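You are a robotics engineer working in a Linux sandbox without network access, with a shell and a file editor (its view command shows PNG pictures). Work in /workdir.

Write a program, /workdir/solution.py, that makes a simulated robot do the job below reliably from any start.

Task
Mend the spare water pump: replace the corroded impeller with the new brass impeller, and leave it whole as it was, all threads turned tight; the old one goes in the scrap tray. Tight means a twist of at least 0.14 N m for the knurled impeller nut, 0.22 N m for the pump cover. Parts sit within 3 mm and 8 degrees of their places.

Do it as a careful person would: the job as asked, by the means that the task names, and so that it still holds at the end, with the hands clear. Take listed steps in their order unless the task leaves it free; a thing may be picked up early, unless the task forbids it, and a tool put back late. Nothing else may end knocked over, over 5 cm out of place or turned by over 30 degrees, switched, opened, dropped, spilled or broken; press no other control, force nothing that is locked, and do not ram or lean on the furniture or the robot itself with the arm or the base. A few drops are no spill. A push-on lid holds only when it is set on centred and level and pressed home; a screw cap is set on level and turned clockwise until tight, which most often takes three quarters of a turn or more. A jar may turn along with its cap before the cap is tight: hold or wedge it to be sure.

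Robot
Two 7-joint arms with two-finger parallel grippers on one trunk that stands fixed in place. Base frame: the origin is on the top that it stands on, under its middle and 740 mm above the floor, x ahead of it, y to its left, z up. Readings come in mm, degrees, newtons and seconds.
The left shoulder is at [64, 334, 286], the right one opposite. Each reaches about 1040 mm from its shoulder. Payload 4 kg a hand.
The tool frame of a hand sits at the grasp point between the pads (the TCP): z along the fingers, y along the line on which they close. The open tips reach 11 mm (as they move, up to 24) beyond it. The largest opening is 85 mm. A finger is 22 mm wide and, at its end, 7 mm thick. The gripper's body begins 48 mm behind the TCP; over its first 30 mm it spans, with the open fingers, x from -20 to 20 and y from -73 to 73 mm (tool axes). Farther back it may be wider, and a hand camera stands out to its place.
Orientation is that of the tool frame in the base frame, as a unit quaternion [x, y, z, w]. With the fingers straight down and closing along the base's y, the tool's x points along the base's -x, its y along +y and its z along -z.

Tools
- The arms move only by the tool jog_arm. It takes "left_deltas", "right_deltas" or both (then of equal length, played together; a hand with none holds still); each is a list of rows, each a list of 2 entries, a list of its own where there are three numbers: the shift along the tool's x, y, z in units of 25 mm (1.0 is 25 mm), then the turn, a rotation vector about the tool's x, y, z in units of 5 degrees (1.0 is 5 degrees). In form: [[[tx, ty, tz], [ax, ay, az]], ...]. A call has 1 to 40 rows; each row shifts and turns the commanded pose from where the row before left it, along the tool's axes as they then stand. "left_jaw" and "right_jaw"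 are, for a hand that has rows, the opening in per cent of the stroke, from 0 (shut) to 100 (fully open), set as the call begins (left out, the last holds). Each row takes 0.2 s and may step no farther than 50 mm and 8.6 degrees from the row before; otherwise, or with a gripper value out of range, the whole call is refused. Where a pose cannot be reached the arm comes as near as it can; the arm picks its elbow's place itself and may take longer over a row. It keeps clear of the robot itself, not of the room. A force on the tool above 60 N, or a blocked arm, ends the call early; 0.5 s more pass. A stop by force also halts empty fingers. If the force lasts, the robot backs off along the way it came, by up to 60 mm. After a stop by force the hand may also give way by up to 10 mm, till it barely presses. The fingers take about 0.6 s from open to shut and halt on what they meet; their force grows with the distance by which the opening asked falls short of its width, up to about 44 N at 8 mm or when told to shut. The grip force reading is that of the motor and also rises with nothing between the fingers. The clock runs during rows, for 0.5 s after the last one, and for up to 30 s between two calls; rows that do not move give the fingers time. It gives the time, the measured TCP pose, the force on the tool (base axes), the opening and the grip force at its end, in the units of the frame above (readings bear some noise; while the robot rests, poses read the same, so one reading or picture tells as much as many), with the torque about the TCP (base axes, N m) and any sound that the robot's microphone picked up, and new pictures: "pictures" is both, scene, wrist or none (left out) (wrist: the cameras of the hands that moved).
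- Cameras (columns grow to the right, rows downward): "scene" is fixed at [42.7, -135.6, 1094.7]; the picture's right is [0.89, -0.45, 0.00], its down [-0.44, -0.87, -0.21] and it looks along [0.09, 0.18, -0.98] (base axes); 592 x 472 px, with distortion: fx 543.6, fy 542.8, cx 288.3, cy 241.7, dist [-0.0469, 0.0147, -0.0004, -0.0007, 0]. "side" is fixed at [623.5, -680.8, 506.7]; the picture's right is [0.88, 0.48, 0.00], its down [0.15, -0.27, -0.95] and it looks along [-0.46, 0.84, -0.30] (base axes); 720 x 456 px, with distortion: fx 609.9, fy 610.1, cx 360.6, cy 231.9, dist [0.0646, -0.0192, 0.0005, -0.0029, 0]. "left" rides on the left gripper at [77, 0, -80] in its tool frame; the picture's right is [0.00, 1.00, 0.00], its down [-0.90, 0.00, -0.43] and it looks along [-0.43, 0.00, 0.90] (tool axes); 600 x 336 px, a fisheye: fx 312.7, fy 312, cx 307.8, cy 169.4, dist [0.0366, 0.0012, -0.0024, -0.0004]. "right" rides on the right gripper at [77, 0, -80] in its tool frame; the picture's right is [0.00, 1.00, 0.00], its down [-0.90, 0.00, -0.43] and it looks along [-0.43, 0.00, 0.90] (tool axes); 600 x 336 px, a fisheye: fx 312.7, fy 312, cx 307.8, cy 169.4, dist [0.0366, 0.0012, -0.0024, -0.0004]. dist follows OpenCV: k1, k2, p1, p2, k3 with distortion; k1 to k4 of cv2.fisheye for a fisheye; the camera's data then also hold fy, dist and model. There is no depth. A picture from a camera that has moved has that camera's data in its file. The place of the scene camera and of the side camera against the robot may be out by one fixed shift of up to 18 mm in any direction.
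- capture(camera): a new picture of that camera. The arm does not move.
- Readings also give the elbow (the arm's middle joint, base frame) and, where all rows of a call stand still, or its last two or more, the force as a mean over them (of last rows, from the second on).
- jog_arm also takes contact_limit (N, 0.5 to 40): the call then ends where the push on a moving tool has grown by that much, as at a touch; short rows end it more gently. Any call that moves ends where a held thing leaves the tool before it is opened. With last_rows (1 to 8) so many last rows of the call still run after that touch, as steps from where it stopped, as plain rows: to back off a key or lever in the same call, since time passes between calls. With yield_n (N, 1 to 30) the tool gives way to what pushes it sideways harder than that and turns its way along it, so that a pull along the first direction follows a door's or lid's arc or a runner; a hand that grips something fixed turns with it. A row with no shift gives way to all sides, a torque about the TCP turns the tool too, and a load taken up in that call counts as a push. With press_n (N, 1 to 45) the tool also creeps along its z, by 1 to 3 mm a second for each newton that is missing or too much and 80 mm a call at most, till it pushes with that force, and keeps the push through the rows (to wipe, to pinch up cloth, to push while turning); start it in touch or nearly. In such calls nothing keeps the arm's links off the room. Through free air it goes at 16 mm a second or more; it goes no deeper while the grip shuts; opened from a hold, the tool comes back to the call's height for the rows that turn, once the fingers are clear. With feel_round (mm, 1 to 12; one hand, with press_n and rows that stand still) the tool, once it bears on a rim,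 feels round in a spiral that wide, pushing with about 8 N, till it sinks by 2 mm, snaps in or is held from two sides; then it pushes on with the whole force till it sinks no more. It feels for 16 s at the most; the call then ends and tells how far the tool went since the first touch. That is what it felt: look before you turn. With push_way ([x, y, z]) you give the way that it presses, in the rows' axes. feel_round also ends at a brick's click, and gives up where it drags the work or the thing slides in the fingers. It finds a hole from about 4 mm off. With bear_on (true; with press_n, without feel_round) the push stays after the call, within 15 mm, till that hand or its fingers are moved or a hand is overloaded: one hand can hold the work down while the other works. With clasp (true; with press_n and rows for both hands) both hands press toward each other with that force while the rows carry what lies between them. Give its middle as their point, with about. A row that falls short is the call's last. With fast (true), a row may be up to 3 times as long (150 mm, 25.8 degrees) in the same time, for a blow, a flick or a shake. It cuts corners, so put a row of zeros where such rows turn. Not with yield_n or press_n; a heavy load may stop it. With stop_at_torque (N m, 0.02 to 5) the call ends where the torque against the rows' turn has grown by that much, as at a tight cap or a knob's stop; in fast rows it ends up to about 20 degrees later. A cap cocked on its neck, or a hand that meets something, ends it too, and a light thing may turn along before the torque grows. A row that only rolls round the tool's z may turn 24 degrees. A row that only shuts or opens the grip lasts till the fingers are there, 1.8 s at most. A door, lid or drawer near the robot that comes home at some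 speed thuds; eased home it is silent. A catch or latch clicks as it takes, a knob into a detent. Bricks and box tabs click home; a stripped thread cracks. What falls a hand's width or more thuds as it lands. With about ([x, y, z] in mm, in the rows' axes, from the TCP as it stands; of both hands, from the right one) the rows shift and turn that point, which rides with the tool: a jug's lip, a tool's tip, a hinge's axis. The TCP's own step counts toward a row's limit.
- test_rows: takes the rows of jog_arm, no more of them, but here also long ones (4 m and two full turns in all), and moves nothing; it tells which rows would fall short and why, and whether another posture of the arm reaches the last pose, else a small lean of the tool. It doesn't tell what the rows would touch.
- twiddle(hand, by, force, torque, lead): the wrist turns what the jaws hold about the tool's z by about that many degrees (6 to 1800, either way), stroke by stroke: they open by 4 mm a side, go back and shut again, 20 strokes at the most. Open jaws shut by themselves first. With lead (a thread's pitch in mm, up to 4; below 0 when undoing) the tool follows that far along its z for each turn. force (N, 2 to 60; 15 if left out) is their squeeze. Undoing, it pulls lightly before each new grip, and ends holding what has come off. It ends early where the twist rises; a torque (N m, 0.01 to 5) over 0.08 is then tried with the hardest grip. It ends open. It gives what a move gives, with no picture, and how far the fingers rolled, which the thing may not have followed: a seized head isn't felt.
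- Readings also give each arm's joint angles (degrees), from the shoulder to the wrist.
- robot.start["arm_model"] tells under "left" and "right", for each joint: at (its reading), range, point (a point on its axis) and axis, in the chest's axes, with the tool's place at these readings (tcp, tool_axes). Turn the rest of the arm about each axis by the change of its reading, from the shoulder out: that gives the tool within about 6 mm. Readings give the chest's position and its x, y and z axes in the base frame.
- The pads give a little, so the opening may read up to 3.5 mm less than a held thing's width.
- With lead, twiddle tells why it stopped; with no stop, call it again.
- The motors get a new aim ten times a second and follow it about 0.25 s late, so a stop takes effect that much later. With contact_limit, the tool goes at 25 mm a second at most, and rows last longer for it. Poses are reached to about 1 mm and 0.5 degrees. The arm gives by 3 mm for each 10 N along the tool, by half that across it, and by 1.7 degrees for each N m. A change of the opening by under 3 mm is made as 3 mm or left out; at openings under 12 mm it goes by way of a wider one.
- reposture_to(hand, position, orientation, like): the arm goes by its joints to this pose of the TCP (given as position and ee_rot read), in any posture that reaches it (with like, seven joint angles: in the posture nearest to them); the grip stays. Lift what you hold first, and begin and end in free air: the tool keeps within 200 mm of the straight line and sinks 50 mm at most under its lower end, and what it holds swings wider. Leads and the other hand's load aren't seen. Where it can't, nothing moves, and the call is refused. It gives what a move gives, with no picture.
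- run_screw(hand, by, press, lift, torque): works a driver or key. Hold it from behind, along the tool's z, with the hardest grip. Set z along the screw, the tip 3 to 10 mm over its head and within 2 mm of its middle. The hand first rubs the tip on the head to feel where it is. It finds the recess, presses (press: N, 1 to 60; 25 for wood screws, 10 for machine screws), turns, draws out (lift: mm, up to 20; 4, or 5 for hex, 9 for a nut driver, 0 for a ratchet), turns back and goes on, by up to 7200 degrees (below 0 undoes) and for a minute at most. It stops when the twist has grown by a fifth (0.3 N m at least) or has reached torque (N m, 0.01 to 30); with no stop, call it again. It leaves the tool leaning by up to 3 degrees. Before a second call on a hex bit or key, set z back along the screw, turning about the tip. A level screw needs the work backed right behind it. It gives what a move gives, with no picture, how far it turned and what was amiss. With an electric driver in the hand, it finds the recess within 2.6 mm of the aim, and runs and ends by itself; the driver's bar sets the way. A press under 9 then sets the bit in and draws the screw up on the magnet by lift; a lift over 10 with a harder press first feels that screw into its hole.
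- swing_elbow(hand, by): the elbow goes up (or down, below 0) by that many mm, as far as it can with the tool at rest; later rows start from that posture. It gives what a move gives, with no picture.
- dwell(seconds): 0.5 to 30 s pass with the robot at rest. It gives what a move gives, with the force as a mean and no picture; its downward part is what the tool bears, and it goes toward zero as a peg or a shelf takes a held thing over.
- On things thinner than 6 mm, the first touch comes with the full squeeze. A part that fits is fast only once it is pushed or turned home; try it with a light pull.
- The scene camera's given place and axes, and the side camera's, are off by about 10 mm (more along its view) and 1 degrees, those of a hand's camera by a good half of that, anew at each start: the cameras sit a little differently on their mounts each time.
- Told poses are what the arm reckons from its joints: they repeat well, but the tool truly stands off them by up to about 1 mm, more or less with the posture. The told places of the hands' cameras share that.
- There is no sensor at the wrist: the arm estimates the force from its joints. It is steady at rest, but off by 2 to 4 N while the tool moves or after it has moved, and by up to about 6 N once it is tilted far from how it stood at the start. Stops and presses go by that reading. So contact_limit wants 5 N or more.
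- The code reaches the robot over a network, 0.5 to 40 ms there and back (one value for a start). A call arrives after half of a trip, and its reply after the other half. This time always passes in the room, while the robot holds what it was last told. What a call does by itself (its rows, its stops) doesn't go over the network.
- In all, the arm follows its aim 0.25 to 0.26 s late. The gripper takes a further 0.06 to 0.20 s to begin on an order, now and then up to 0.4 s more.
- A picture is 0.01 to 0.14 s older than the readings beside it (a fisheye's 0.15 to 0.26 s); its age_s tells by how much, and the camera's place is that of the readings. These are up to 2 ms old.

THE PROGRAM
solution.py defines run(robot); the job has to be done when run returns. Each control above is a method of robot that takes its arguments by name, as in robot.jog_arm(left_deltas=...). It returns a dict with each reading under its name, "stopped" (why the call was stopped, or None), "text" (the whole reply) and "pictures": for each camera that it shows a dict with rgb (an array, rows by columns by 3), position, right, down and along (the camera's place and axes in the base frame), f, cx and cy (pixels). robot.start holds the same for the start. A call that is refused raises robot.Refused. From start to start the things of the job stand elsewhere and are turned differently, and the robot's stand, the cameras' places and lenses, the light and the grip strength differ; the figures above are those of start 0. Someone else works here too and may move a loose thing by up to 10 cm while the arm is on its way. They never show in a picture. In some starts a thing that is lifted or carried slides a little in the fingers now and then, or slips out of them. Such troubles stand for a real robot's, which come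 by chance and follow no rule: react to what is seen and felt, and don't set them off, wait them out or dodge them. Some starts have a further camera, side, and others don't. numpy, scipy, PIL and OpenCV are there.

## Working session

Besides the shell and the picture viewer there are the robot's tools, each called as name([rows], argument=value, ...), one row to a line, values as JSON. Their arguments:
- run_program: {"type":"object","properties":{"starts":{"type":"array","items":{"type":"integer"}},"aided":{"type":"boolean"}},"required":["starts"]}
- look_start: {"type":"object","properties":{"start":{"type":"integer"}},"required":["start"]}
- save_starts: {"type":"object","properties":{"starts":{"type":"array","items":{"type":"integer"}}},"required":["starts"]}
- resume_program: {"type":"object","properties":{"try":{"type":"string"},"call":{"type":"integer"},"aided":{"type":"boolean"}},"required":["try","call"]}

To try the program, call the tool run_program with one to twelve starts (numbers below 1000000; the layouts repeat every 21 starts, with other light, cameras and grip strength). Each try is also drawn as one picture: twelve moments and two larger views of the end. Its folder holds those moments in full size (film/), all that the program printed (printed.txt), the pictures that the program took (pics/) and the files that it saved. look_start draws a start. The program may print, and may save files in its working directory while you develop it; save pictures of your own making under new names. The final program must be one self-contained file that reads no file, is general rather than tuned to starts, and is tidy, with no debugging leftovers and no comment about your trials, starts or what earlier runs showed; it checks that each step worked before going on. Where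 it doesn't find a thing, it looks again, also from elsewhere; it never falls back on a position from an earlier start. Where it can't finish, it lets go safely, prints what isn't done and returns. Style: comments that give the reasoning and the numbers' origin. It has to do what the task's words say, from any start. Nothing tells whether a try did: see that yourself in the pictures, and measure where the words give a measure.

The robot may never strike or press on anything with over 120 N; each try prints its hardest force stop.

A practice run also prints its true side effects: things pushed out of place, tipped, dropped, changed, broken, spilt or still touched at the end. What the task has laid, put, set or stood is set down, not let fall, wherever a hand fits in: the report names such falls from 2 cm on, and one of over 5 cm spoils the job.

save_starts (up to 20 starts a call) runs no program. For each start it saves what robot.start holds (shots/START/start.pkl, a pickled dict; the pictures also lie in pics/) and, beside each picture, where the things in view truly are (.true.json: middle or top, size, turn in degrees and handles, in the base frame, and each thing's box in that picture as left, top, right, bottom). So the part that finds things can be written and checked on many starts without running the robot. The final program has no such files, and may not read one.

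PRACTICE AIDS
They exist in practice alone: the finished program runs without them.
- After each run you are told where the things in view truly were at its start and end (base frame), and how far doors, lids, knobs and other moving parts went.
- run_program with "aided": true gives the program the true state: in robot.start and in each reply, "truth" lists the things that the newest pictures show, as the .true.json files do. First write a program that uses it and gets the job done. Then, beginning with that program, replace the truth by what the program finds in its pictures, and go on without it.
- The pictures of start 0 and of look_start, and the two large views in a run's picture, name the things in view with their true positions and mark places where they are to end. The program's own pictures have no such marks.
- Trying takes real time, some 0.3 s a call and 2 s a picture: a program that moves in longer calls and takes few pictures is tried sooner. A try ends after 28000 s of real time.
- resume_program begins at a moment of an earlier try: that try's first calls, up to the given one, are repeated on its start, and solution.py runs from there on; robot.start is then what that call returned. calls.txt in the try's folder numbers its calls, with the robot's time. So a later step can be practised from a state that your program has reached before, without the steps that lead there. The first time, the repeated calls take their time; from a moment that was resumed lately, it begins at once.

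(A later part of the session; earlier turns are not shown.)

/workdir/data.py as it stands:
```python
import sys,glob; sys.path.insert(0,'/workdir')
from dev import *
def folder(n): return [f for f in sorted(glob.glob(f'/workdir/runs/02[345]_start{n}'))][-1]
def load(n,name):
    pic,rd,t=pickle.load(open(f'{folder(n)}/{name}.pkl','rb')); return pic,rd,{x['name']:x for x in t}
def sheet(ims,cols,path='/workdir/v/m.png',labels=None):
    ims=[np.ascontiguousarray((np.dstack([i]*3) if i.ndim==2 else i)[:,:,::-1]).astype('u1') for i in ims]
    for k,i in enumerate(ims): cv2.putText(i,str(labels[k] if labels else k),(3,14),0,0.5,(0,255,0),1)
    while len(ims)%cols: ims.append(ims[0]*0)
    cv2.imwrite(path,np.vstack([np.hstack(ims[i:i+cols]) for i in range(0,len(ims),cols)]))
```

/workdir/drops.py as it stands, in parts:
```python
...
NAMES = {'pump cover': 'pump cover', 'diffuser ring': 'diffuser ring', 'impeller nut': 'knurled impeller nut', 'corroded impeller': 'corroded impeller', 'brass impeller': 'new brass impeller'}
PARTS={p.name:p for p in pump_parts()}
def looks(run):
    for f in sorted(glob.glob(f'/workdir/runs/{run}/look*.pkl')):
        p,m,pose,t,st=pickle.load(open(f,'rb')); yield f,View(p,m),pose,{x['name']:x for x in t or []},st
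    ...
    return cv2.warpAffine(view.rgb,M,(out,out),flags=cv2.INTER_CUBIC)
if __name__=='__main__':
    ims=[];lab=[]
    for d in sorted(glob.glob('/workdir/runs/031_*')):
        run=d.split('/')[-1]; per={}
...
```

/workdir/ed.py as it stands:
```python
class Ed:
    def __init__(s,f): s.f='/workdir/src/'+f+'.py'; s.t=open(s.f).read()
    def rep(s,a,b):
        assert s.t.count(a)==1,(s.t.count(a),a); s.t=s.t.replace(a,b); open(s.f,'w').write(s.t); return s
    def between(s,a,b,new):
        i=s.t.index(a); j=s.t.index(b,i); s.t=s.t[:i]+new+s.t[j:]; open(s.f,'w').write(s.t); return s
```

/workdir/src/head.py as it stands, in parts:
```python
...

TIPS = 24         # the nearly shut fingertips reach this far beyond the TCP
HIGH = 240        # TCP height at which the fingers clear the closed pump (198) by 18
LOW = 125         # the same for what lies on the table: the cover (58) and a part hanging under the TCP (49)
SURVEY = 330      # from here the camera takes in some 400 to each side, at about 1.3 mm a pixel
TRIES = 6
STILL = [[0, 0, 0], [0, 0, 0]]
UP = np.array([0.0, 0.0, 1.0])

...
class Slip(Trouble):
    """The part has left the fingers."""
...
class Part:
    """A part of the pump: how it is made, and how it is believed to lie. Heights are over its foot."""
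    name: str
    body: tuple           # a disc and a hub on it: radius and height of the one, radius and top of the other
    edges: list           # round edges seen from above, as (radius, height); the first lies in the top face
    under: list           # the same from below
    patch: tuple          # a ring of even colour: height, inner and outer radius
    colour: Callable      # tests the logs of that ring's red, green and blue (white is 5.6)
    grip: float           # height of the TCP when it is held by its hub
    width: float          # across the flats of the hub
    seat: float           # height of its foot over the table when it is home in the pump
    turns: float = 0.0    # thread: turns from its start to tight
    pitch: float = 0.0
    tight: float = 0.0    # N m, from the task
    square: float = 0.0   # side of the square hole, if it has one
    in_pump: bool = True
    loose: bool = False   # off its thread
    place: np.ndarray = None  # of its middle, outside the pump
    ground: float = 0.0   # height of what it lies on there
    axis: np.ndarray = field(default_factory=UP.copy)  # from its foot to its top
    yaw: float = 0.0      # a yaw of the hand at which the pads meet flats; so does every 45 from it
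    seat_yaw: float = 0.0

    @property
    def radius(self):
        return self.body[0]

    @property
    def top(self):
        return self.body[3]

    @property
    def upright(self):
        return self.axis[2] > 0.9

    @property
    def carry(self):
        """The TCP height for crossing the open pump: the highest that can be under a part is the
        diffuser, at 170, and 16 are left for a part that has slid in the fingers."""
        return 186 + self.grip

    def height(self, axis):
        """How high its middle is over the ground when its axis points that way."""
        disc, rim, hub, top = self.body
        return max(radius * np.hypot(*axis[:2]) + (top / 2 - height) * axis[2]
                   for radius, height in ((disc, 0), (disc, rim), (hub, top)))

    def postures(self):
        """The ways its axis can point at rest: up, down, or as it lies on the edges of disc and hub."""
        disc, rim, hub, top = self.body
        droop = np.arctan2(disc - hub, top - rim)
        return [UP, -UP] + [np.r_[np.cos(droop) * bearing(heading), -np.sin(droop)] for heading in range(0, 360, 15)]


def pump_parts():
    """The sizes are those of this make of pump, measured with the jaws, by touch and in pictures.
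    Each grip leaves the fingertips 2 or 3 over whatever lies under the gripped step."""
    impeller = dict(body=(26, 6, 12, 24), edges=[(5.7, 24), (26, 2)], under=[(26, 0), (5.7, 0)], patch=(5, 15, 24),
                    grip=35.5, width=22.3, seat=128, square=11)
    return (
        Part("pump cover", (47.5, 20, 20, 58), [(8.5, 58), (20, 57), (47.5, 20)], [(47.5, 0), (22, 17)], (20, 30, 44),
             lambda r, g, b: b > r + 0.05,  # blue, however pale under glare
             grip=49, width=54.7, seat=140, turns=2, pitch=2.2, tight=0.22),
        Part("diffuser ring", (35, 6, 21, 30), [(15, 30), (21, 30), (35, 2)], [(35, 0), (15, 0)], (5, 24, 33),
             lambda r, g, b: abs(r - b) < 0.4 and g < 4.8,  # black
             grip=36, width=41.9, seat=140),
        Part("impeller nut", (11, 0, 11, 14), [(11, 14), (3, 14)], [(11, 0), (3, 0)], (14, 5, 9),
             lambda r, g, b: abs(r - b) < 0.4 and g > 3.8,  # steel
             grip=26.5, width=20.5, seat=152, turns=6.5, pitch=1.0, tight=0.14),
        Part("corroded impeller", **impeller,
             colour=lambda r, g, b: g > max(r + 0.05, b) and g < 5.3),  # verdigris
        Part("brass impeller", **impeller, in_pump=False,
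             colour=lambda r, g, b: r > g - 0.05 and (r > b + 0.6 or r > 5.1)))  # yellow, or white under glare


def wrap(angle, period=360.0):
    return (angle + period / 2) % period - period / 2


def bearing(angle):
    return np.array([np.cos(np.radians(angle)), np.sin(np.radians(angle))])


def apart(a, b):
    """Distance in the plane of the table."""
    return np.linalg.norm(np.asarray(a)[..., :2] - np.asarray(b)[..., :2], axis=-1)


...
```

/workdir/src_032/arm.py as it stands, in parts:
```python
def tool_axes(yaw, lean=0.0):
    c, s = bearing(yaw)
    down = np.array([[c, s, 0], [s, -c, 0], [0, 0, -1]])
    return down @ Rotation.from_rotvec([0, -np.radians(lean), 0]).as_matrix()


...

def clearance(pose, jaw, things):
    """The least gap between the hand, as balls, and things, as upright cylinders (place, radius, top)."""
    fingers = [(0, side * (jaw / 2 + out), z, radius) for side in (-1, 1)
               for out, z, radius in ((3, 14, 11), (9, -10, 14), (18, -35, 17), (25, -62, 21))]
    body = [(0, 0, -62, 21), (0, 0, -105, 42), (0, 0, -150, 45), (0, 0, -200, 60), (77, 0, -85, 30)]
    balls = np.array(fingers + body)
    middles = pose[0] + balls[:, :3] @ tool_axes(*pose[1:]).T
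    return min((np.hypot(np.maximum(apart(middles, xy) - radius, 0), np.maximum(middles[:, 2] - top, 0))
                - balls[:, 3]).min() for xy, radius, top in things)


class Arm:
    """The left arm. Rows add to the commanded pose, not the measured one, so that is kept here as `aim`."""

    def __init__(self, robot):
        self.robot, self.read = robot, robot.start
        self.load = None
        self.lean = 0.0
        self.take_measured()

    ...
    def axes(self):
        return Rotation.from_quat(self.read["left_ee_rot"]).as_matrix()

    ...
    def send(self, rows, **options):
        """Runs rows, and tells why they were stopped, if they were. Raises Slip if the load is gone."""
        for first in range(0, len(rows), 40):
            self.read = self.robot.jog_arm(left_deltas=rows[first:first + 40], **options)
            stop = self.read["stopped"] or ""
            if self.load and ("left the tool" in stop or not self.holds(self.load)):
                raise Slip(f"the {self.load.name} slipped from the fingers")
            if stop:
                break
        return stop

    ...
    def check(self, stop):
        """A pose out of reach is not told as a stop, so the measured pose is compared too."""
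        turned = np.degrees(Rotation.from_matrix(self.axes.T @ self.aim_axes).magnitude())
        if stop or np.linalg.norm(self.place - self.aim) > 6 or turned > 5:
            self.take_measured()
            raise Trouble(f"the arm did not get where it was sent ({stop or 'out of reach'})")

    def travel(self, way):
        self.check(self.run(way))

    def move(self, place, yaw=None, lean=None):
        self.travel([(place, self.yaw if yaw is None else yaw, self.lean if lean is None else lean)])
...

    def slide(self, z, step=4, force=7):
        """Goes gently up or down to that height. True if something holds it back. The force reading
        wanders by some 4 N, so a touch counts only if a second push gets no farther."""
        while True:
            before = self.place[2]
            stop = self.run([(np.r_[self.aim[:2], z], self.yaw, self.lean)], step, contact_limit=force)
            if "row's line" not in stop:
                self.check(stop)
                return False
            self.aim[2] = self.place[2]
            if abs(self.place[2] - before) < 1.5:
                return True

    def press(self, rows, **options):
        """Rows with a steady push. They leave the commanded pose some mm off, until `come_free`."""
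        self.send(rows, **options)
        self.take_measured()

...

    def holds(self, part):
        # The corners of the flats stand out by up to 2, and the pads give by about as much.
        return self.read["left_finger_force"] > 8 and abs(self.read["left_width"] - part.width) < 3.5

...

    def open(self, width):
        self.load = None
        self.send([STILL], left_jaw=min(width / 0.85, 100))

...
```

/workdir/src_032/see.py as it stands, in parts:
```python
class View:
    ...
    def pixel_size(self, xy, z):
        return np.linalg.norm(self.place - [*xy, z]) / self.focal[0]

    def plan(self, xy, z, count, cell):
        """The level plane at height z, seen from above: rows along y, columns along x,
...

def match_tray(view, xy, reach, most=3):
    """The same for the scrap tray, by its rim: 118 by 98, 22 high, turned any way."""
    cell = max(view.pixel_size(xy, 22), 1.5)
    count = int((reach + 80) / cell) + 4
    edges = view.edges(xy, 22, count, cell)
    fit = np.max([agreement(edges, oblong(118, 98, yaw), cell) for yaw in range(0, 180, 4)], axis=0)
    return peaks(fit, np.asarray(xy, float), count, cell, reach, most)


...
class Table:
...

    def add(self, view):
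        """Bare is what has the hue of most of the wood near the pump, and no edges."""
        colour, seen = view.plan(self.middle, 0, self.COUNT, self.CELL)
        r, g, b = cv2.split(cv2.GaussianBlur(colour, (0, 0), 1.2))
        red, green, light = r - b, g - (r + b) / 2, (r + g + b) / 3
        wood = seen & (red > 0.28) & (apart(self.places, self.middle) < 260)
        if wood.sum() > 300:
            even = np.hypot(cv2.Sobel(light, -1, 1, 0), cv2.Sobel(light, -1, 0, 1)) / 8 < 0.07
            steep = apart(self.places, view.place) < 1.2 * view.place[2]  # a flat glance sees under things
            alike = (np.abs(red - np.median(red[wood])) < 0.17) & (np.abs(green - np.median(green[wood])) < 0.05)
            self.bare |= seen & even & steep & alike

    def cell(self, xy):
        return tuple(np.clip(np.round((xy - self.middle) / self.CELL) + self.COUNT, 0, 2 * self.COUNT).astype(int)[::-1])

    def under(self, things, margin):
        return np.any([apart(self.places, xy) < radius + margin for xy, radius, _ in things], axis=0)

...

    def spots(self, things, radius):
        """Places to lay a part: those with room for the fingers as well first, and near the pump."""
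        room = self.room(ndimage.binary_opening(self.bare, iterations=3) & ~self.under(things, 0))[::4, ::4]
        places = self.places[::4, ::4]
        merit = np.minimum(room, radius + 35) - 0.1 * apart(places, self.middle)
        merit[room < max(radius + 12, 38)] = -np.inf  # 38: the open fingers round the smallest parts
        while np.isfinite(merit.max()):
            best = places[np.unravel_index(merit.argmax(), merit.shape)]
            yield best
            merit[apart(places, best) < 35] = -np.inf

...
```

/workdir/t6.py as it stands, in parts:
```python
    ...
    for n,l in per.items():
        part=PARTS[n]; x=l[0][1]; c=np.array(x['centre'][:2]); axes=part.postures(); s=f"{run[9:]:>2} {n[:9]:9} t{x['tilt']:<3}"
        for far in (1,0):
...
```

View /workdir/v/m.png

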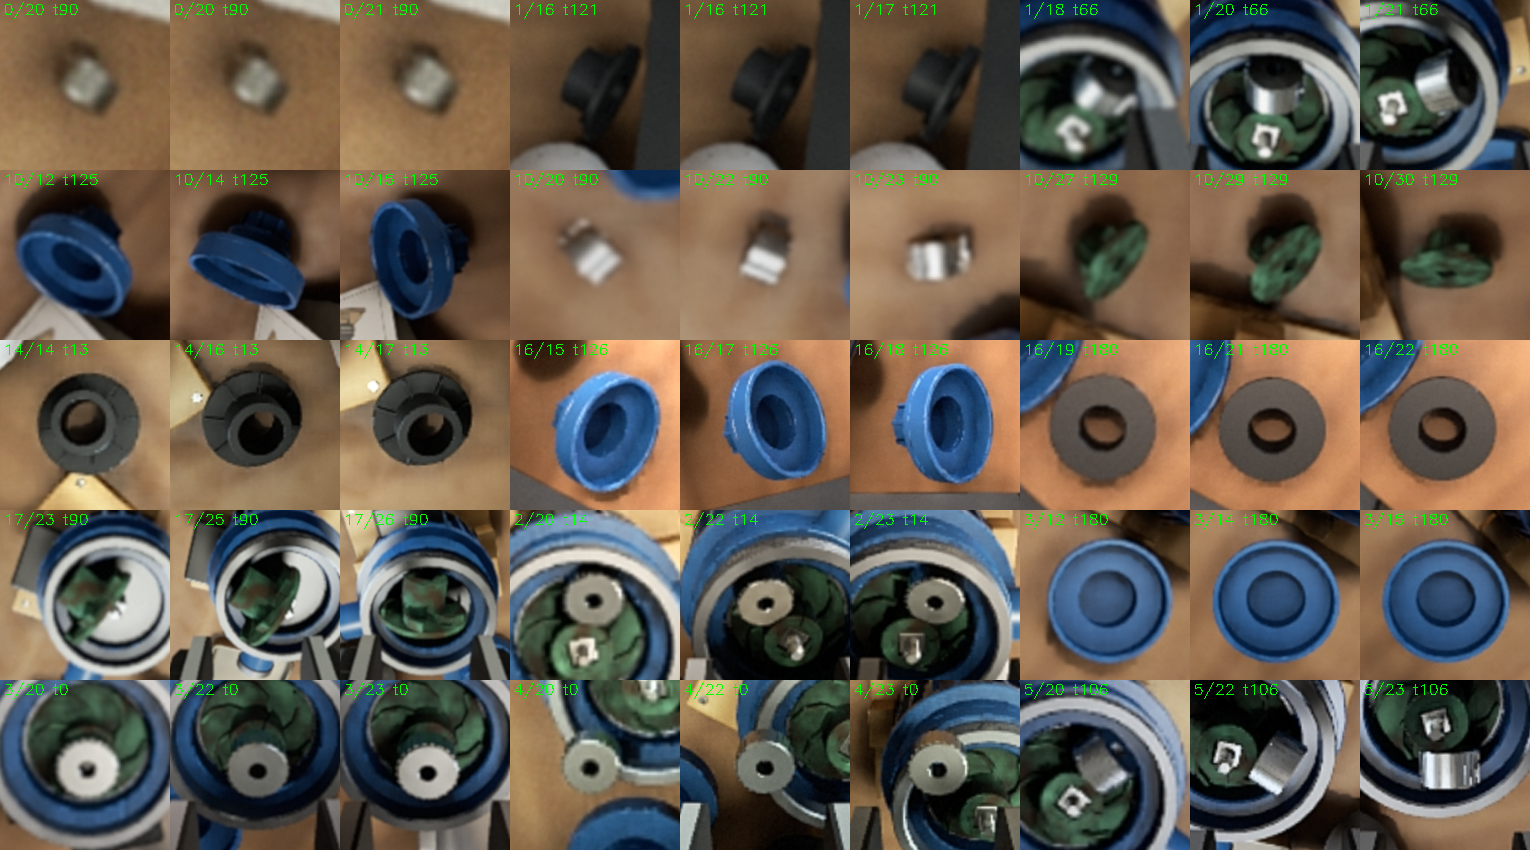

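```bash
cd /workdir && python3 - <<'E'
import sys; sys.path.insert(0,'/workdir')
from drops import *
L=list(looks('031_start10'))
f,view,pose,t,st=L[29]
for k,v in t.items(): print(k,v)
print(view.picture.keys())
E
ls runs | tail -30; ls runs/031_start10; cat runs/031_start10/printed.txt | head; nproc; free -g
```

```text
new brass impeller {'name': 'new brass impeller', 'centre': [238.0, 23.0, 12.0], 'size': [52.0, 52.0, 24.0], 'yaw': 123.0, 'tilt': 0, 'foot_top_z': [0.0, 24.0]}
diffuser ring {'name': 'diffuser ring', 'centre': [259.0, -328.0, 15.0], 'size': [70.0, 70.0, 30.0], 'yaw': -114.0, 'tilt': 0, 'foot_top_z': [0.0, 30.0]}
knurled impeller nut {'name': 'knurled impeller nut', 'centre': [20.0, -159.0, 10.0], 'size': [22.0, 22.0, 14.0], 'yaw': 81.0, 'tilt': 90, 'foot_top_z': [-4.0, 25.0]}
pump cover {'name': 'pump cover', 'centre': [-60.0, -182.0, 32.0], 'size': [94.0, 94.0, 58.0], 'yaw': -127.0, 'tilt': 125, 'foot_top_z': [-31.0, 95.0]}
corroded impeller {'name': 'corroded impeller', 'centre': [154.0, -241.0, 16.0], 'size': [52.0, 52.0, 24.0], 'yaw': 17.0, 'tilt': 129, 'foot_top_z': [-18.0, 50.0]}
scrap tray {'name': 'scrap tray', 'centre': [130.0, 60.0, 11.0], 'size': [120.0, 100.0, 22.0], 'yaw': 90.0, 'tilt': 0, 'foot_top_z': [0.0, 22.0]}
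dict_keys(['position', 'right', 'down', 'along', 'f', 'cx', 'cy', 'fy', 'dist', 'model', 'age_s', 'rgb'])
030_start4
030_start5
030_start6
030_start7
030_start8
030_start9
031_start0
031_start1
031_start10
031_start11
031_start12
031_start14
031_start16
031_start17
031_start2
031_start3
031_start4
031_start5
032_start0
032_start10
032_start11
032_start12
032_start14
032_start15
032_start16
032_start17
032_start18
032_start19
032_start4
032_start6
calls.txt
film
film.png
log.txt
look01.pkl
look02.pkl
look03.pkl
look04.pkl
look05.pkl
look06.pkl
look07.pkl
look08.pkl
look09.pkl
look10.pkl
look11.pkl
look12.pkl
look13.pkl
look14.pkl
look15.pkl
look16.pkl
look17.pkl
look18.pkl
look19.pkl
look20.pkl
look21.pkl
look22.pkl
look23.pkl
look24.pkl
look25.pkl
look26.pkl
look27.pkl
look28.pkl
look29.pkl
look30.pkl
pics
printed.txt
solution.py
state_corroded.pkl
state_diffuser.pkl
state_impeller.pkl
state_pump.pkl
DROP pump cover 130in from [  28.6 -176.9  235.2] hand [ 149.5 -130.2  235. ] r 0 -> (array([ -60., -182.,   32.]), -127.0, 125, [-31.0, 95.0]) r 216
DROP diffuser ring -2 from [ 180.1 -290.4  150. ] hand [ 180.7 -290.3   79.8] r 163 -> (array([ 259., -328.,   15.]), -114.0, 0, [0.0, 30.0]) r 226
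DROP impeller nut -1 from [  30.2 -161.   143.2] hand [  30.6 -160.4  212.5] r 123 -> (array([  20., -159.,   10.]), 81.0, 90, [-4.0, 25.0]) r 133
DROP corroded impeller 40out from [ 187.1 -145.   221. ] hand [ 280.5 -181.6  220.8] r 140 -> (array([ 154., -241.,   16.]), 17.0, 129, [-18.0, 50.0]) r 111
The pump is mended.
t=379 | {'reach': 89, 'look': 30} | t=115 heard: thud | t=153 heard: thud | t=296 heard: thud | t=354 heard: thud
2
               total        used        free      shared  buff/cache   available
Mem:               3           0           3           0           0           3
Swap:              0           0           0
```

```bash
cd /workdir
cat > t7.py <<'E'
import sys; sys.path.insert(0,'/workdir')
from drops import *
import time
def outline(part, axis, sight):
    disc, rim, hub, top = part.body
    across = np.cross(axis, sight + 1e-6)
    across /= np.linalg.norm(across)
    turn = np.linspace(0, 2 * np.pi, 33)[:, None]
    ring = np.cos(turn) * across + np.sin(turn) * np.cross(across, axis)
    from_top = sight @ axis > 0
    lines = [radius * ring + height * axis for radius, height in (part.edges if from_top else part.under)]
    in_view = 0 if from_top else 32 * len(lines)
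    if abs(axis[2]) < 0.9:
        for radius, low, high in ((disc, 0, rim), (hub, rim, top)):
            if high > low:
                flank = np.linspace(low, high, 5)[:, None] * axis
                lines += [flank + radius * across, flank - radius * across, radius * ring[:17] + (low if from_top else high) * axis]
    points = np.concatenate([line[1:] + line[:-1] for line in lines]) / 2
    steps = np.concatenate([np.diff(line, axis=0) for line in lines])
    if abs(axis[2]) < 0.9:
        rays = points[:, None] + np.arange(3, 2 * disc, 2)[:, None] * sight
        height = rays @ axis
        radius = np.sqrt(np.abs((rays ** 2).sum(-1) - height ** 2))
        hidden = ((height > 0.3) & (height < top - 0.3) & (radius < np.where(height < rim, disc, hub) - 0.8)).any(axis=1)
        hidden[:in_view] = False
        points, steps = points[~hidden], steps[~hidden]
    return points - top / 2 * axis, steps

def fits(view, part, xy, offsets, ground, axes, cell):
    """rows: axes, columns: offsets (complex)"""
    count = int(1.5 * (np.abs(offsets).max() + 2 * part.radius) / cell)
    edges = view.edges(xy, ground, count, cell).astype('c8')
    eye, res = view.place - [*xy, ground], []
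    for axis in axes:
        middle = part.height(axis) * UP
        points, steps = outline(part, axis, (eye - middle) / np.linalg.norm(eye - middle))
        points = points + middle - eye
        flat = (offsets[:, None] + points[:, :2] @ [1, 1j]).astype('c8')
        way = (steps[:, :2] @ [1, 1j]).astype('c8') - flat * (steps[:, 2] / points[:, 2]).astype('f4')
        at = (np.complex64(eye[:2] @ [1, 1j]) - flat * (eye[2] / points[:, 2]).astype('f4')) / cell + (count + 0.5) * (1 + 1j)
        e = edges[np.clip(at.imag.astype(int), 0, 2 * count), np.clip(at.real.astype(int), 0, 2 * count)]
        size = np.abs(way) + 1e-6
        res.append((-(e * np.conj(way) ** 2).real / size).sum(1) / size.sum(1))
    return np.array(res)
def posture(views, part, xy, reach, ground, K=15, full=False):
    cell = max(part.radius / K, *(view.pixel_size(xy, ground) for view in views))
    steps = np.arange(-(reach // cell), reach // cell + 1) * cell
    offsets = (steps + 1j * steps[:, None]).ravel(); axes = part.postures()
    F = np.mean([fits(v, part, xy, offsets, ground, axes, cell) for v in views], axis=0)
    a, o = np.unravel_index(F.argmax(), F.shape)
    place = xy + [offsets[o].real, offsets[o].imag]
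    return (F.max(1), place, a) if full else (F.max(), place, axes[a])
if __name__=='__main__':
  K=float(sys.argv[1])
  for d in sorted(glob.glob('/workdir/runs/031_*')):
    run=d.split('/')[-1]; per={}
    for f,view,pose,t,st in looks(run):
        if st and st[0].startswith('drop:') and len(st)==1:
            n=st[0][5:]; x=t.get(NAMES[n])
            if x and 0<x['centre'][2]<100: per.setdefault(n,[]).append((view,x,pose[0][2]))
    for n,l in per.items():
        part=PARTS[n]; x=l[0][1]; c=np.array(x['centre'][:2]); s=f"{run[9:]:>2} {n[:9]:9} t{x['tilt']:<3}"
        if x['tilt']<5 and len(sys.argv)>2: continue
        for far in (1,0):
            vs=[v for v,_,z in l if (z>300)==far]
            if not vs: continue
            t0=time.time(); m,pl,k=posture(vs,part,c+.3,20,0,K,True)
            s+=f" | n{len(vs)} up {m[0]:.2f} inv {m[1]:.2f} side {m[2:].max():.2f} err {apart(pl,c):.1f} {'OK ' if min(k,2)=={0:0,13:0,180:1}.get(x['tilt'],2) or ('nut' in n and k<2 and x['tilt']!=90) else 'BAD'} h{(k-2)*15 if k>1 else ''} {time.time()-t0:.2f}s"
        print(s)
E
python3 t7.py 15; python3 t7.py 25 x
```

```text
 0 pump cove t0   | n2 up 0.82 inv 0.56 side 0.62 err 2.9 OK  h 0.04s | n2 up 0.81 inv 0.40 side 0.51 err 3.5 OK  h 0.04s
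 0 diffuser  t0   | n2 up 0.77 inv 0.82 side 0.51 err 2.1 BAD h 0.06s | n2 up 0.72 inv 0.62 side 0.46 err 0.4 OK  h 0.05s
 0 impeller  t90  | n2 up 0.55 inv 0.55 side 0.56 err 23.3 OK  h120 0.08s
 0 corroded  t0   | n2 up 0.75 inv 0.55 side 0.47 err 1.5 OK  h 0.07s | n2 up 0.74 inv 0.37 side 0.51 err 0.4 OK  h 0.08s
 1 pump cove t0   | n2 up 0.84 inv 0.57 side 0.62 err 0.4 OK  h 0.04s | n2 up 0.83 inv 0.41 side 0.54 err 2.9 OK  h 0.04s
 1 diffuser  t121 | n2 up 0.30 inv 0.29 side 0.48 err 0.4 OK  h60 0.05s
10 pump cove t125 | n2 up 0.50 inv 0.30 side 0.74 err 3.5 OK  h255 0.04s | n2 up 0.50 inv 0.38 side 0.59 err 0.4 OK  h255 0.04s
10 diffuser  t0   | n2 up 0.85 inv 0.72 side 0.71 err 2.1 OK  h 0.05s | n2 up 0.79 inv 0.70 side 0.50 err 0.4 OK  h 0.05s
10 impeller  t90  | n2 up 0.43 inv 0.43 side 0.50 err 1.1 OK  h165 0.09s | n2 up 0.39 inv 0.39 side 0.50 err 1.8 OK  h0 0.17s
10 corroded  t129 | n2 up 0.59 inv 0.50 side 0.62 err 12.2 OK  h195 0.07s | n2 up 0.58 inv 0.44 side 0.53 err 10.6 BAD h 0.07s
11 pump cove t0   | n2 up 0.84 inv 0.60 side 0.65 err 2.9 OK  h 0.04s | n2 up 0.85 inv 0.45 side 0.56 err 2.9 OK  h 0.04s
11 diffuser  t0   | n2 up 0.83 inv 0.83 side 0.58 err 2.7 BAD h 0.05s | n2 up 0.79 inv 0.78 side 0.58 err 0.4 OK  h 0.05s
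11 impeller  t0   | n2 up 0.95 inv 0.95 side 0.55 err 1.1 OK  h 0.10s | n2 up 0.94 inv 0.94 side 0.48 err 1.8 OK  h 0.16s
12 pump cove t0   | n2 up 0.79 inv 0.51 side 0.60 err 0.4 OK  h 0.04s | n2 up 0.76 inv 0.36 side 0.52 err 0.4 OK  h 0.04s
12 diffuser  t0   | n2 up 0.85 inv 0.78 side 0.64 err 2.7 OK  h 0.05s | n2 up 0.78 inv 0.72 side 0.57 err 0.4 OK  h 0.05s
12 impeller  t0   | n2 up 0.94 inv 0.94 side 0.51 err 3.3 OK  h 0.08s | n2 up 0.94 inv 0.94 side 0.47 err 1.3 OK  h 0.15s
12 corroded  t0   | n2 up 0.92 inv 0.68 side 0.67 err 0.4 OK  h 0.07s | n2 up 0.93 inv 0.56 side 0.50 err 0.4 OK  h 0.07s
14 pump cove t0   | n2 up 0.85 inv 0.40 side 0.61 err 0.4 OK  h 0.04s
14 diffuser  t13  | n2 up 0.72 inv 0.79 side 0.54 err 2.1 BAD h 0.05s | n2 up 0.73 inv 0.65 side 0.57 err 0.4 OK  h 0.05s
16 pump cove t126 | n2 up 0.60 inv 0.62 side 0.85 err 0.4 OK  h105 0.04s | n2 up 0.54 inv 0.53 side 0.83 err 0.4 OK  h105 0.04s
16 diffuser  t180 | n2 up 0.54 inv 0.85 side 0.62 err 0.4 OK  h 0.05s | n2 up 0.61 inv 0.88 side 0.68 err 2.1 OK  h 0.05s
17 pump cove t0   | n2 up 0.84 inv 0.59 side 0.64 err 0.4 OK  h 0.04s | n2 up 0.81 inv 0.44 side 0.52 err 3.5 OK  h 0.04s
17 diffuser  t0   | n2 up 0.86 inv 0.78 side 0.71 err 0.4 OK  h 0.05s
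 2 pump cove t0   | n2 up 0.88 inv 0.50 side 0.64 err 0.4 OK  h 0.04s | n2 up 0.85 inv 0.49 side 0.63 err 3.5 OK  h 0.04s
 2 diffuser  t0   | n2 up 0.87 inv 0.70 side 0.64 err 0.4 OK  h 0.05s | n2 up 0.89 inv 0.77 side 0.65 err 0.4 OK  h 0.05s
 3 pump cove t180 | n2 up 0.68 inv 0.88 side 0.80 err 0.4 OK  h 0.04s | n2 up 0.76 inv 0.94 side 0.87 err 0.4 OK  h 0.04s
 3 diffuser  t0   | n2 up 0.84 inv 0.75 side 0.64 err 2.1 OK  h 0.05s | n2 up 0.82 inv 0.74 side 0.61 err 0.4 OK  h 0.05s
 4 pump cove t0   | n2 up 0.86 inv 0.53 side 0.65 err 0.4 OK  h 0.04s | n2 up 0.84 inv 0.50 side 0.62 err 0.4 OK  h 0.04s
 4 diffuser  t0   | n2 up 0.85 inv 0.73 side 0.65 err 2.7 OK  h 0.05s | n2 up 0.86 inv 0.81 side 0.67 err 0.4 OK  h 0.05s
 5 pump cove t0   | n2 up 0.83 inv 0.57 side 0.64 err 2.9 OK  h 0.04s | n2 up 0.77 inv 0.45 side 0.55 err 0.4 OK  h 0.04s
 5 diffuser  t0   | n2 up 0.74 inv 0.65 side 0.49 err 2.1 OK  h 0.05s | n2 up 0.71 inv 0.54 side 0.42 err 2.1 OK  h 0.05s
 0 impeller  t90  | n2 up 0.55 inv 0.55 side 0.56 err 23.3 OK  h120 0.09s
 1 diffuser  t121 | n2 up 0.27 inv 0.24 side 0.45 err 2.0 OK  h60 0.12s
10 pump cove t125 | n2 up 0.47 inv 0.31 side 0.78 err 6.2 OK  h255 0.08s | n2 up 0.46 inv 0.33 side 0.61 err 1.6 OK  h255 0.07s
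10 impeller  t90  | n2 up 0.43 inv 0.43 side 0.50 err 1.1 OK  h165 0.09s | n2 up 0.39 inv 0.39 side 0.50 err 1.8 OK  h0 0.17s
10 corroded  t129 | n2 up 0.53 inv 0.41 side 0.59 err 12.5 OK  h210 0.11s | n2 up 0.50 inv 0.35 side 0.52 err 1.8 OK  h345 0.21s
14 diffuser  t13  | n2 up 0.68 inv 0.68 side 0.45 err 1.1 OK  h 0.12s | n2 up 0.61 inv 0.55 side 0.45 err 2.0 OK  h 0.12s
16 pump cove t126 | n2 up 0.56 inv 0.52 side 0.82 err 0.4 OK  h105 0.07s | n2 up 0.46 inv 0.45 side 0.82 err 0.4 OK  h105 0.07s
16 diffuser  t180 | n2 up 0.46 inv 0.83 side 0.57 err 1.8 OK  h 0.10s | n2 up 0.46 inv 0.92 side 0.58 err 2.0 OK  h 0.11s
 3 pump cove t180 | n2 up 0.66 inv 0.91 side 0.78 err 2.3 OK  h 0.07s | n2 up 0.72 inv 0.94 side 0.85 err 0.4 OK  h 0.07s
```

```bash
cd /workdir && python3 - <<'E'
from ed import Ed
h=Ed('head')
h.rep('''SURVEY = 330      # from here the camera takes in some 400 to each side, at about 1.3 mm a pixel
TRIES = 6
''','''SURVEY = 330      # from here the camera takes in some 400 to each side, at about 1.3 mm a pixel
LEAN = 38         # any more, and the camera would touch the table
TRIES = 12        # standing a part up again takes up to four
''')
h.rep('''    width: float          # across the flats of the hub
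''','''    width: float          # across the flats of the hub
    rim: tuple            # the other place to hold it: height, distance from its axis, width
''')
h.rep('''    yaw: float = 0.0      # a yaw of the hand at which the pads meet flats; so does every 45 from it
''','''    yaw: float = 0.0      # a yaw of the hand at which the pads meet flats; on its side, that of its axis
''')
h.between('''    @property
    def upright(self):''','''    def height(self, axis):''','''    @property
    def on_side(self):
        return abs(self.axis[2]) < 0.9

    @property
    def standoff(self):
        """From so far back along the fingers, they are clear of it however it lies, and it is in full view."""
        return self.radius + 25

''')
h.rep("grip=35.5, width=22.3, seat=128","grip=35.5, width=22.3, rim=(3, 0, 52), seat=128")
h.rep("grip=49, width=54.7, seat=140","grip=49, width=54.7, rim=(4, 45.5, 4), seat=140")
h.rep("grip=36, width=41.9, seat=140","grip=36, width=41.9, rim=(3, 0, 70), seat=140")
h.rep("grip=26.5, width=20.5, seat=152","grip=26.5, width=20.5, rim=(7, 0, 20.5), seat=152")
h.rep("TIPS = 24         # the nearly shut fingertips reach this far beyond the TCP\n","")

s=Ed('see')
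s.between('def match_tray(','def match_tray(','''def outline(part, axis, sight):
    """The edges of a part that show from the direction `sight`: points, from its middle, and the steps between them."""
    disc, rim, hub, top = part.body
    across = np.cross(axis, sight + 1e-6)
    across /= np.linalg.norm(across)
    turn = np.linspace(0, 2 * np.pi, 33)[:, None]
    ring = np.cos(turn) * across + np.sin(turn) * np.cross(across, axis)  # the near half comes first
    from_top, on_side = sight @ axis > 0, abs(axis[2]) < 0.9
    lines = [radius * ring + height * axis for radius, height in (part.edges if from_top else part.under)]
    for radius, low, high in ((disc, 0, rim), (hub, rim, top)):
        if on_side and high > low:
            flank = np.linspace(low, high, 5)[:, None] * axis
            lines += [flank + radius * across, flank - radius * across, radius * ring[:17] + (low if from_top else high) * axis]
    points = np.concatenate([line[1:] + line[:-1] for line in lines]) / 2
    steps = np.concatenate([np.diff(line, axis=0) for line in lines])
    hidden = np.zeros(len(points), bool)
    if on_side:
        rays = points[:, None] + np.arange(3, 2 * disc, 2)[:, None] * sight
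        height = rays @ axis
        radius = np.sqrt(np.abs((rays ** 2).sum(-1) - height ** 2))
        hidden = ((np.abs(height - top / 2) < top / 2 - 0.3) & (radius < np.where(height < rim, disc, hub) - 0.8)).any(axis=1)
        hidden[:0 if from_top else 32 * len(part.under)] = False  # the underside is hollow
    return points[~hidden] - top / 2 * axis, steps[~hidden]


def likeness(view, part, axes, xy, offsets, ground, cell):
    """How well the edges follow a part's outline, for each of its axes and each offset (a complex number) from xy."""
    count = int(1.5 * (np.abs(offsets).max() + 2 * part.radius) / cell)
    edges, eye, fits = view.edges(xy, ground, count, cell).astype("c8"), view.place - [*xy, ground], []
    for axis in axes:
        middle = part.height(axis) * UP - eye
        points, steps = outline(part, axis, -middle / np.linalg.norm(middle))
        points += middle
        # Each point is cast from the eye onto the ground, where the edges were taken.
        flat = (offsets[:, None] + points[:, :2] @ [1, 1j]).astype("c8")
        way = (steps[:, :2] @ [1, 1j]).astype("c8") - flat * (steps[:, 2] / points[:, 2]).astype("f4")
        at = (complex(*eye[:2]) - flat * (eye[2] / points[:, 2]).astype("f4")) / cell + (count + 0.5) * (1 + 1j)
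        found = edges[np.clip(at.imag.astype(int), 0, 2 * count), np.clip(at.real.astype(int), 0, 2 * count)]
        length = np.abs(way) + 1e-6
        fits.append((-(found * way.conj() ** 2).real / length).sum(1) / length.sum(1))
    return np.array(fits)


def posture(views, part, xy, reach, ground):
    """How a part near xy lies: (fit, place, axis, ground). The two views that show it best decide."""
    cell = max(part.radius / 22, min(view.pixel_size(xy, ground) for view in views))
    steps = np.arange(-(reach // cell), reach // cell + 1) * cell
    offsets, axes = (steps + 1j * steps[:, None]).ravel(), part.postures()
    fits = np.sort([likeness(view, part, axes, xy, offsets, ground, cell) for view in views], axis=0)[-2:].mean(axis=0)
    axis, offset = np.unravel_index(fits.argmax(), fits.shape)
    return float(fits.max()), xy + [offsets[offset].real, offsets[offset].imag], axes[axis], ground


''')
s.between('''    def add(self, view):''','''    def cell(self''','''    def add(self, view):
        """Bare is what has the hue of most of the wood near the pump, and no edges.
        Gives the cells that this view shows to be covered."""
        colour, seen = view.plan(self.middle, 0, self.COUNT, self.CELL)
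        seen &= apart(self.places, view.place) < 1.2 * view.place[2]  # a flat glance sees under things
        r, g, b = cv2.split(cv2.GaussianBlur(colour, (0, 0), 1.2))
        red, green, light = r - b, g - (r + b) / 2, (r + g + b) / 3
        wood = seen & (red > 0.28) & (apart(self.places, self.middle) < 260)
        if wood.sum() < 300:
            return seen
        even = np.hypot(cv2.Sobel(light, -1, 1, 0), cv2.Sobel(light, -1, 0, 1)) / 8 < 0.07
        alike = (np.abs(red - np.median(red[wood])) < 0.17) & (np.abs(green - np.median(green[wood])) < 0.05)
        self.bare |= seen & even & alike
        return seen & ~(even & alike)

''')
s.rep("for xy, radius, _ in things], axis=0)","for xy, radius, *_ in things], axis=0)")
s.rep('''    def spots(self, things, radius):
        """Places to lay a part: those with room for the fingers as well first, and near the pump."""''','''    def spots(self, things, radius, near):
        """Places to lay a part: those with room for the fingers as well first, and the nearer."""''')
s.rep("- 0.1 * apart(places, self.middle)","- 0.1 * apart(places, near)")

a=Ed('arm')
a.between('def clearance(','class Arm:','''def backed(pose, distance):
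    """The pose that lies so far back along the fingers."""
    place, yaw, lean = pose
    return place - distance * tool_axes(yaw, lean)[:, 2], yaw, lean


def tips(width):
    """How far the fingertips reach beyond the TCP at this opening."""
    return 24 - 13 * (width / 85) ** 3


def clearance(balls, things):
    """The least gap between balls (x, y, z, radius) and upright cylinders (place, radius, bottom, top)."""
    z = balls[:, 2]
    return min((np.hypot(np.maximum(apart(balls, xy) - radius, 0), z - np.clip(z, bottom, top)) - balls[:, 3]).min()
               for xy, radius, bottom, top in things)


@dataclass(eq=False)
class Hold:
    """How a part sits in the hand: its middle and its axis in the tool's frame, and its width between the pads."""
    part: Part
    middle: np.ndarray
    axis: np.ndarray
    width: float

    @classmethod
    def on(cls, part, tilt=0.0, lean=0.0):
        """The hold on a part that lies tilted so far toward the camera's side, if a hand with that lean has one."""
        def corner(angle):  # the pads bear 7 from their ends and are 22 wide, so a corner dips this far below that
            return np.abs(bearing(angle)) @ [7, 11]

        slant, (height, aside, width) = abs(wrap(tilt - lean)), part.rim
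        if slant < 45 or aside and slant < 97:  # beyond that the fingers would cut through the disc
            height, aside, width = part.grip - tips(part.width) + corner(slant), 0, part.width
        elif aside and slant < 140:  # the cover is too wide to span: one finger has to go into its skirt
            return None
        axis = np.array([np.sin(np.radians(tilt)), 0, np.cos(np.radians(tilt))])
        pinch = (height - part.top / 2) * axis
        pinch[2] = max(pinch[2], 2.5 + corner(lean) - part.height(axis))
        axes = tool_axes(0, lean)
        return cls(part, [0, aside, tips(width) - 7] - pinch @ axes, axis @ axes, width)

    @property
    def jaw(self):
        """The opening that goes round it with 7 to each side."""
        return min(self.width + 14, 85)

    @property
    def slant(self):
        """How far the part is tilted toward the camera's side when the hand is upright."""
        return round(np.degrees(np.arctan2(self.axis[0], -self.axis[2])))

    @property
    def carry(self):
        """The TCP height for crossing the open pump: the highest that can be under a part is the
        diffuser, at 170, and 16 are left for a part that has slid in the fingers."""
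        return self.pose((0, 0), 186, 0, 0)[0][2]

    def pose(self, xy, ground, yaw, lean):
        """The hand's pose when the part rests on that ground, with its middle over xy."""
        axes = tool_axes(yaw, lean)
        return np.r_[xy, ground + self.part.height(axes @ self.axis)] - axes @ self.middle, yaw, lean

    def balls(self, pose):
        """The open hand as balls: fingers, body, wrist and camera; and last the part."""
        fingers = [(0, side * (self.jaw / 2 + out), z, radius)
                   for out, z, radius in ((3, 14, 11), (9, -10, 14), (18, -35, 17), (25, -62, 21)) for side in (-1, 1)]
        body = [(0, 0, -62, 21), (0, 0, -105, 42), (0, 0, -150, 45), (0, 0, -200, 60), (77, 0, -85, 30)]
        balls = np.array(fingers + body + [(*self.middle, self.part.radius)])
        return np.column_stack([pose[0] + balls[:, :3] @ tool_axes(*pose[1:]).T, balls[:, 3]])


''')
a.rep('''            if self.load and ("left the tool" in stop or not self.holds(self.load)):
                raise Slip(f"the {self.load.name} slipped from the fingers")''','''            if self.load and ("left the tool" in stop or not self.holds(self.load)):
                raise Slip(f"the {self.load.part.name} slipped from the fingers")''')
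a.rep('''    def travel(self, way):
        self.check(self.run(way))
''','''    def travel(self, way):
        """A load goes at half speed, 120 mm/s, so that it is not flung if it slips."""
        self.check(self.run(way, 24 if self.load else 48))
''')
a.between('    def slide(self','    def press(','''    def slide(self, depth, step=4, force=7):
        """Goes gently so far along the fingers. True if something holds it back. The force reading
        wanders by some 4 N, so a touch counts only if a second push gets no farther."""
        goal, along = backed(self.pose, -depth), self.aim_axes[:, 2]
        while True:
            before = self.place
            stop = self.run([goal], step, contact_limit=force)
            if "row's line" not in stop:
                self.check(stop)
                return False
            self.aim += along * (along @ (self.place - self.aim))
            if np.linalg.norm(self.place - before) < 1.5:
                return True

    def slide_to(self, z, **options):
        return self.slide(self.aim[2] - z, **options)

''')
a.between('    def holds(self','    def open(self','''    def holds(self, hold):
        # The corners of the flats stand out by up to 2, and the pads give by about as much.
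        return self.read["left_finger_force"] > 8 and abs(self.read["left_width"] - hold.width) < 3.5

    def grip(self, hold):
        self.send([STILL], left_jaw=0)
        if not self.holds(hold):
            raise Slip(f"the fingers missed the {hold.part.name}")
        self.load = hold

''')
E
grep -n "other arm" -r runs/*/calls.txt runs/*/log.txt 2>/dev/null | head -3; grep -h "ROUTE" runs/032_*/log.txt | awk '{print $NF}' | sort -n | uniq -c | tail -12
```

```text
     24 0
     92 1
     10 2
      3 3
      1 5
      2 6
      1 9
      2 10
      1 76
      1 77
```

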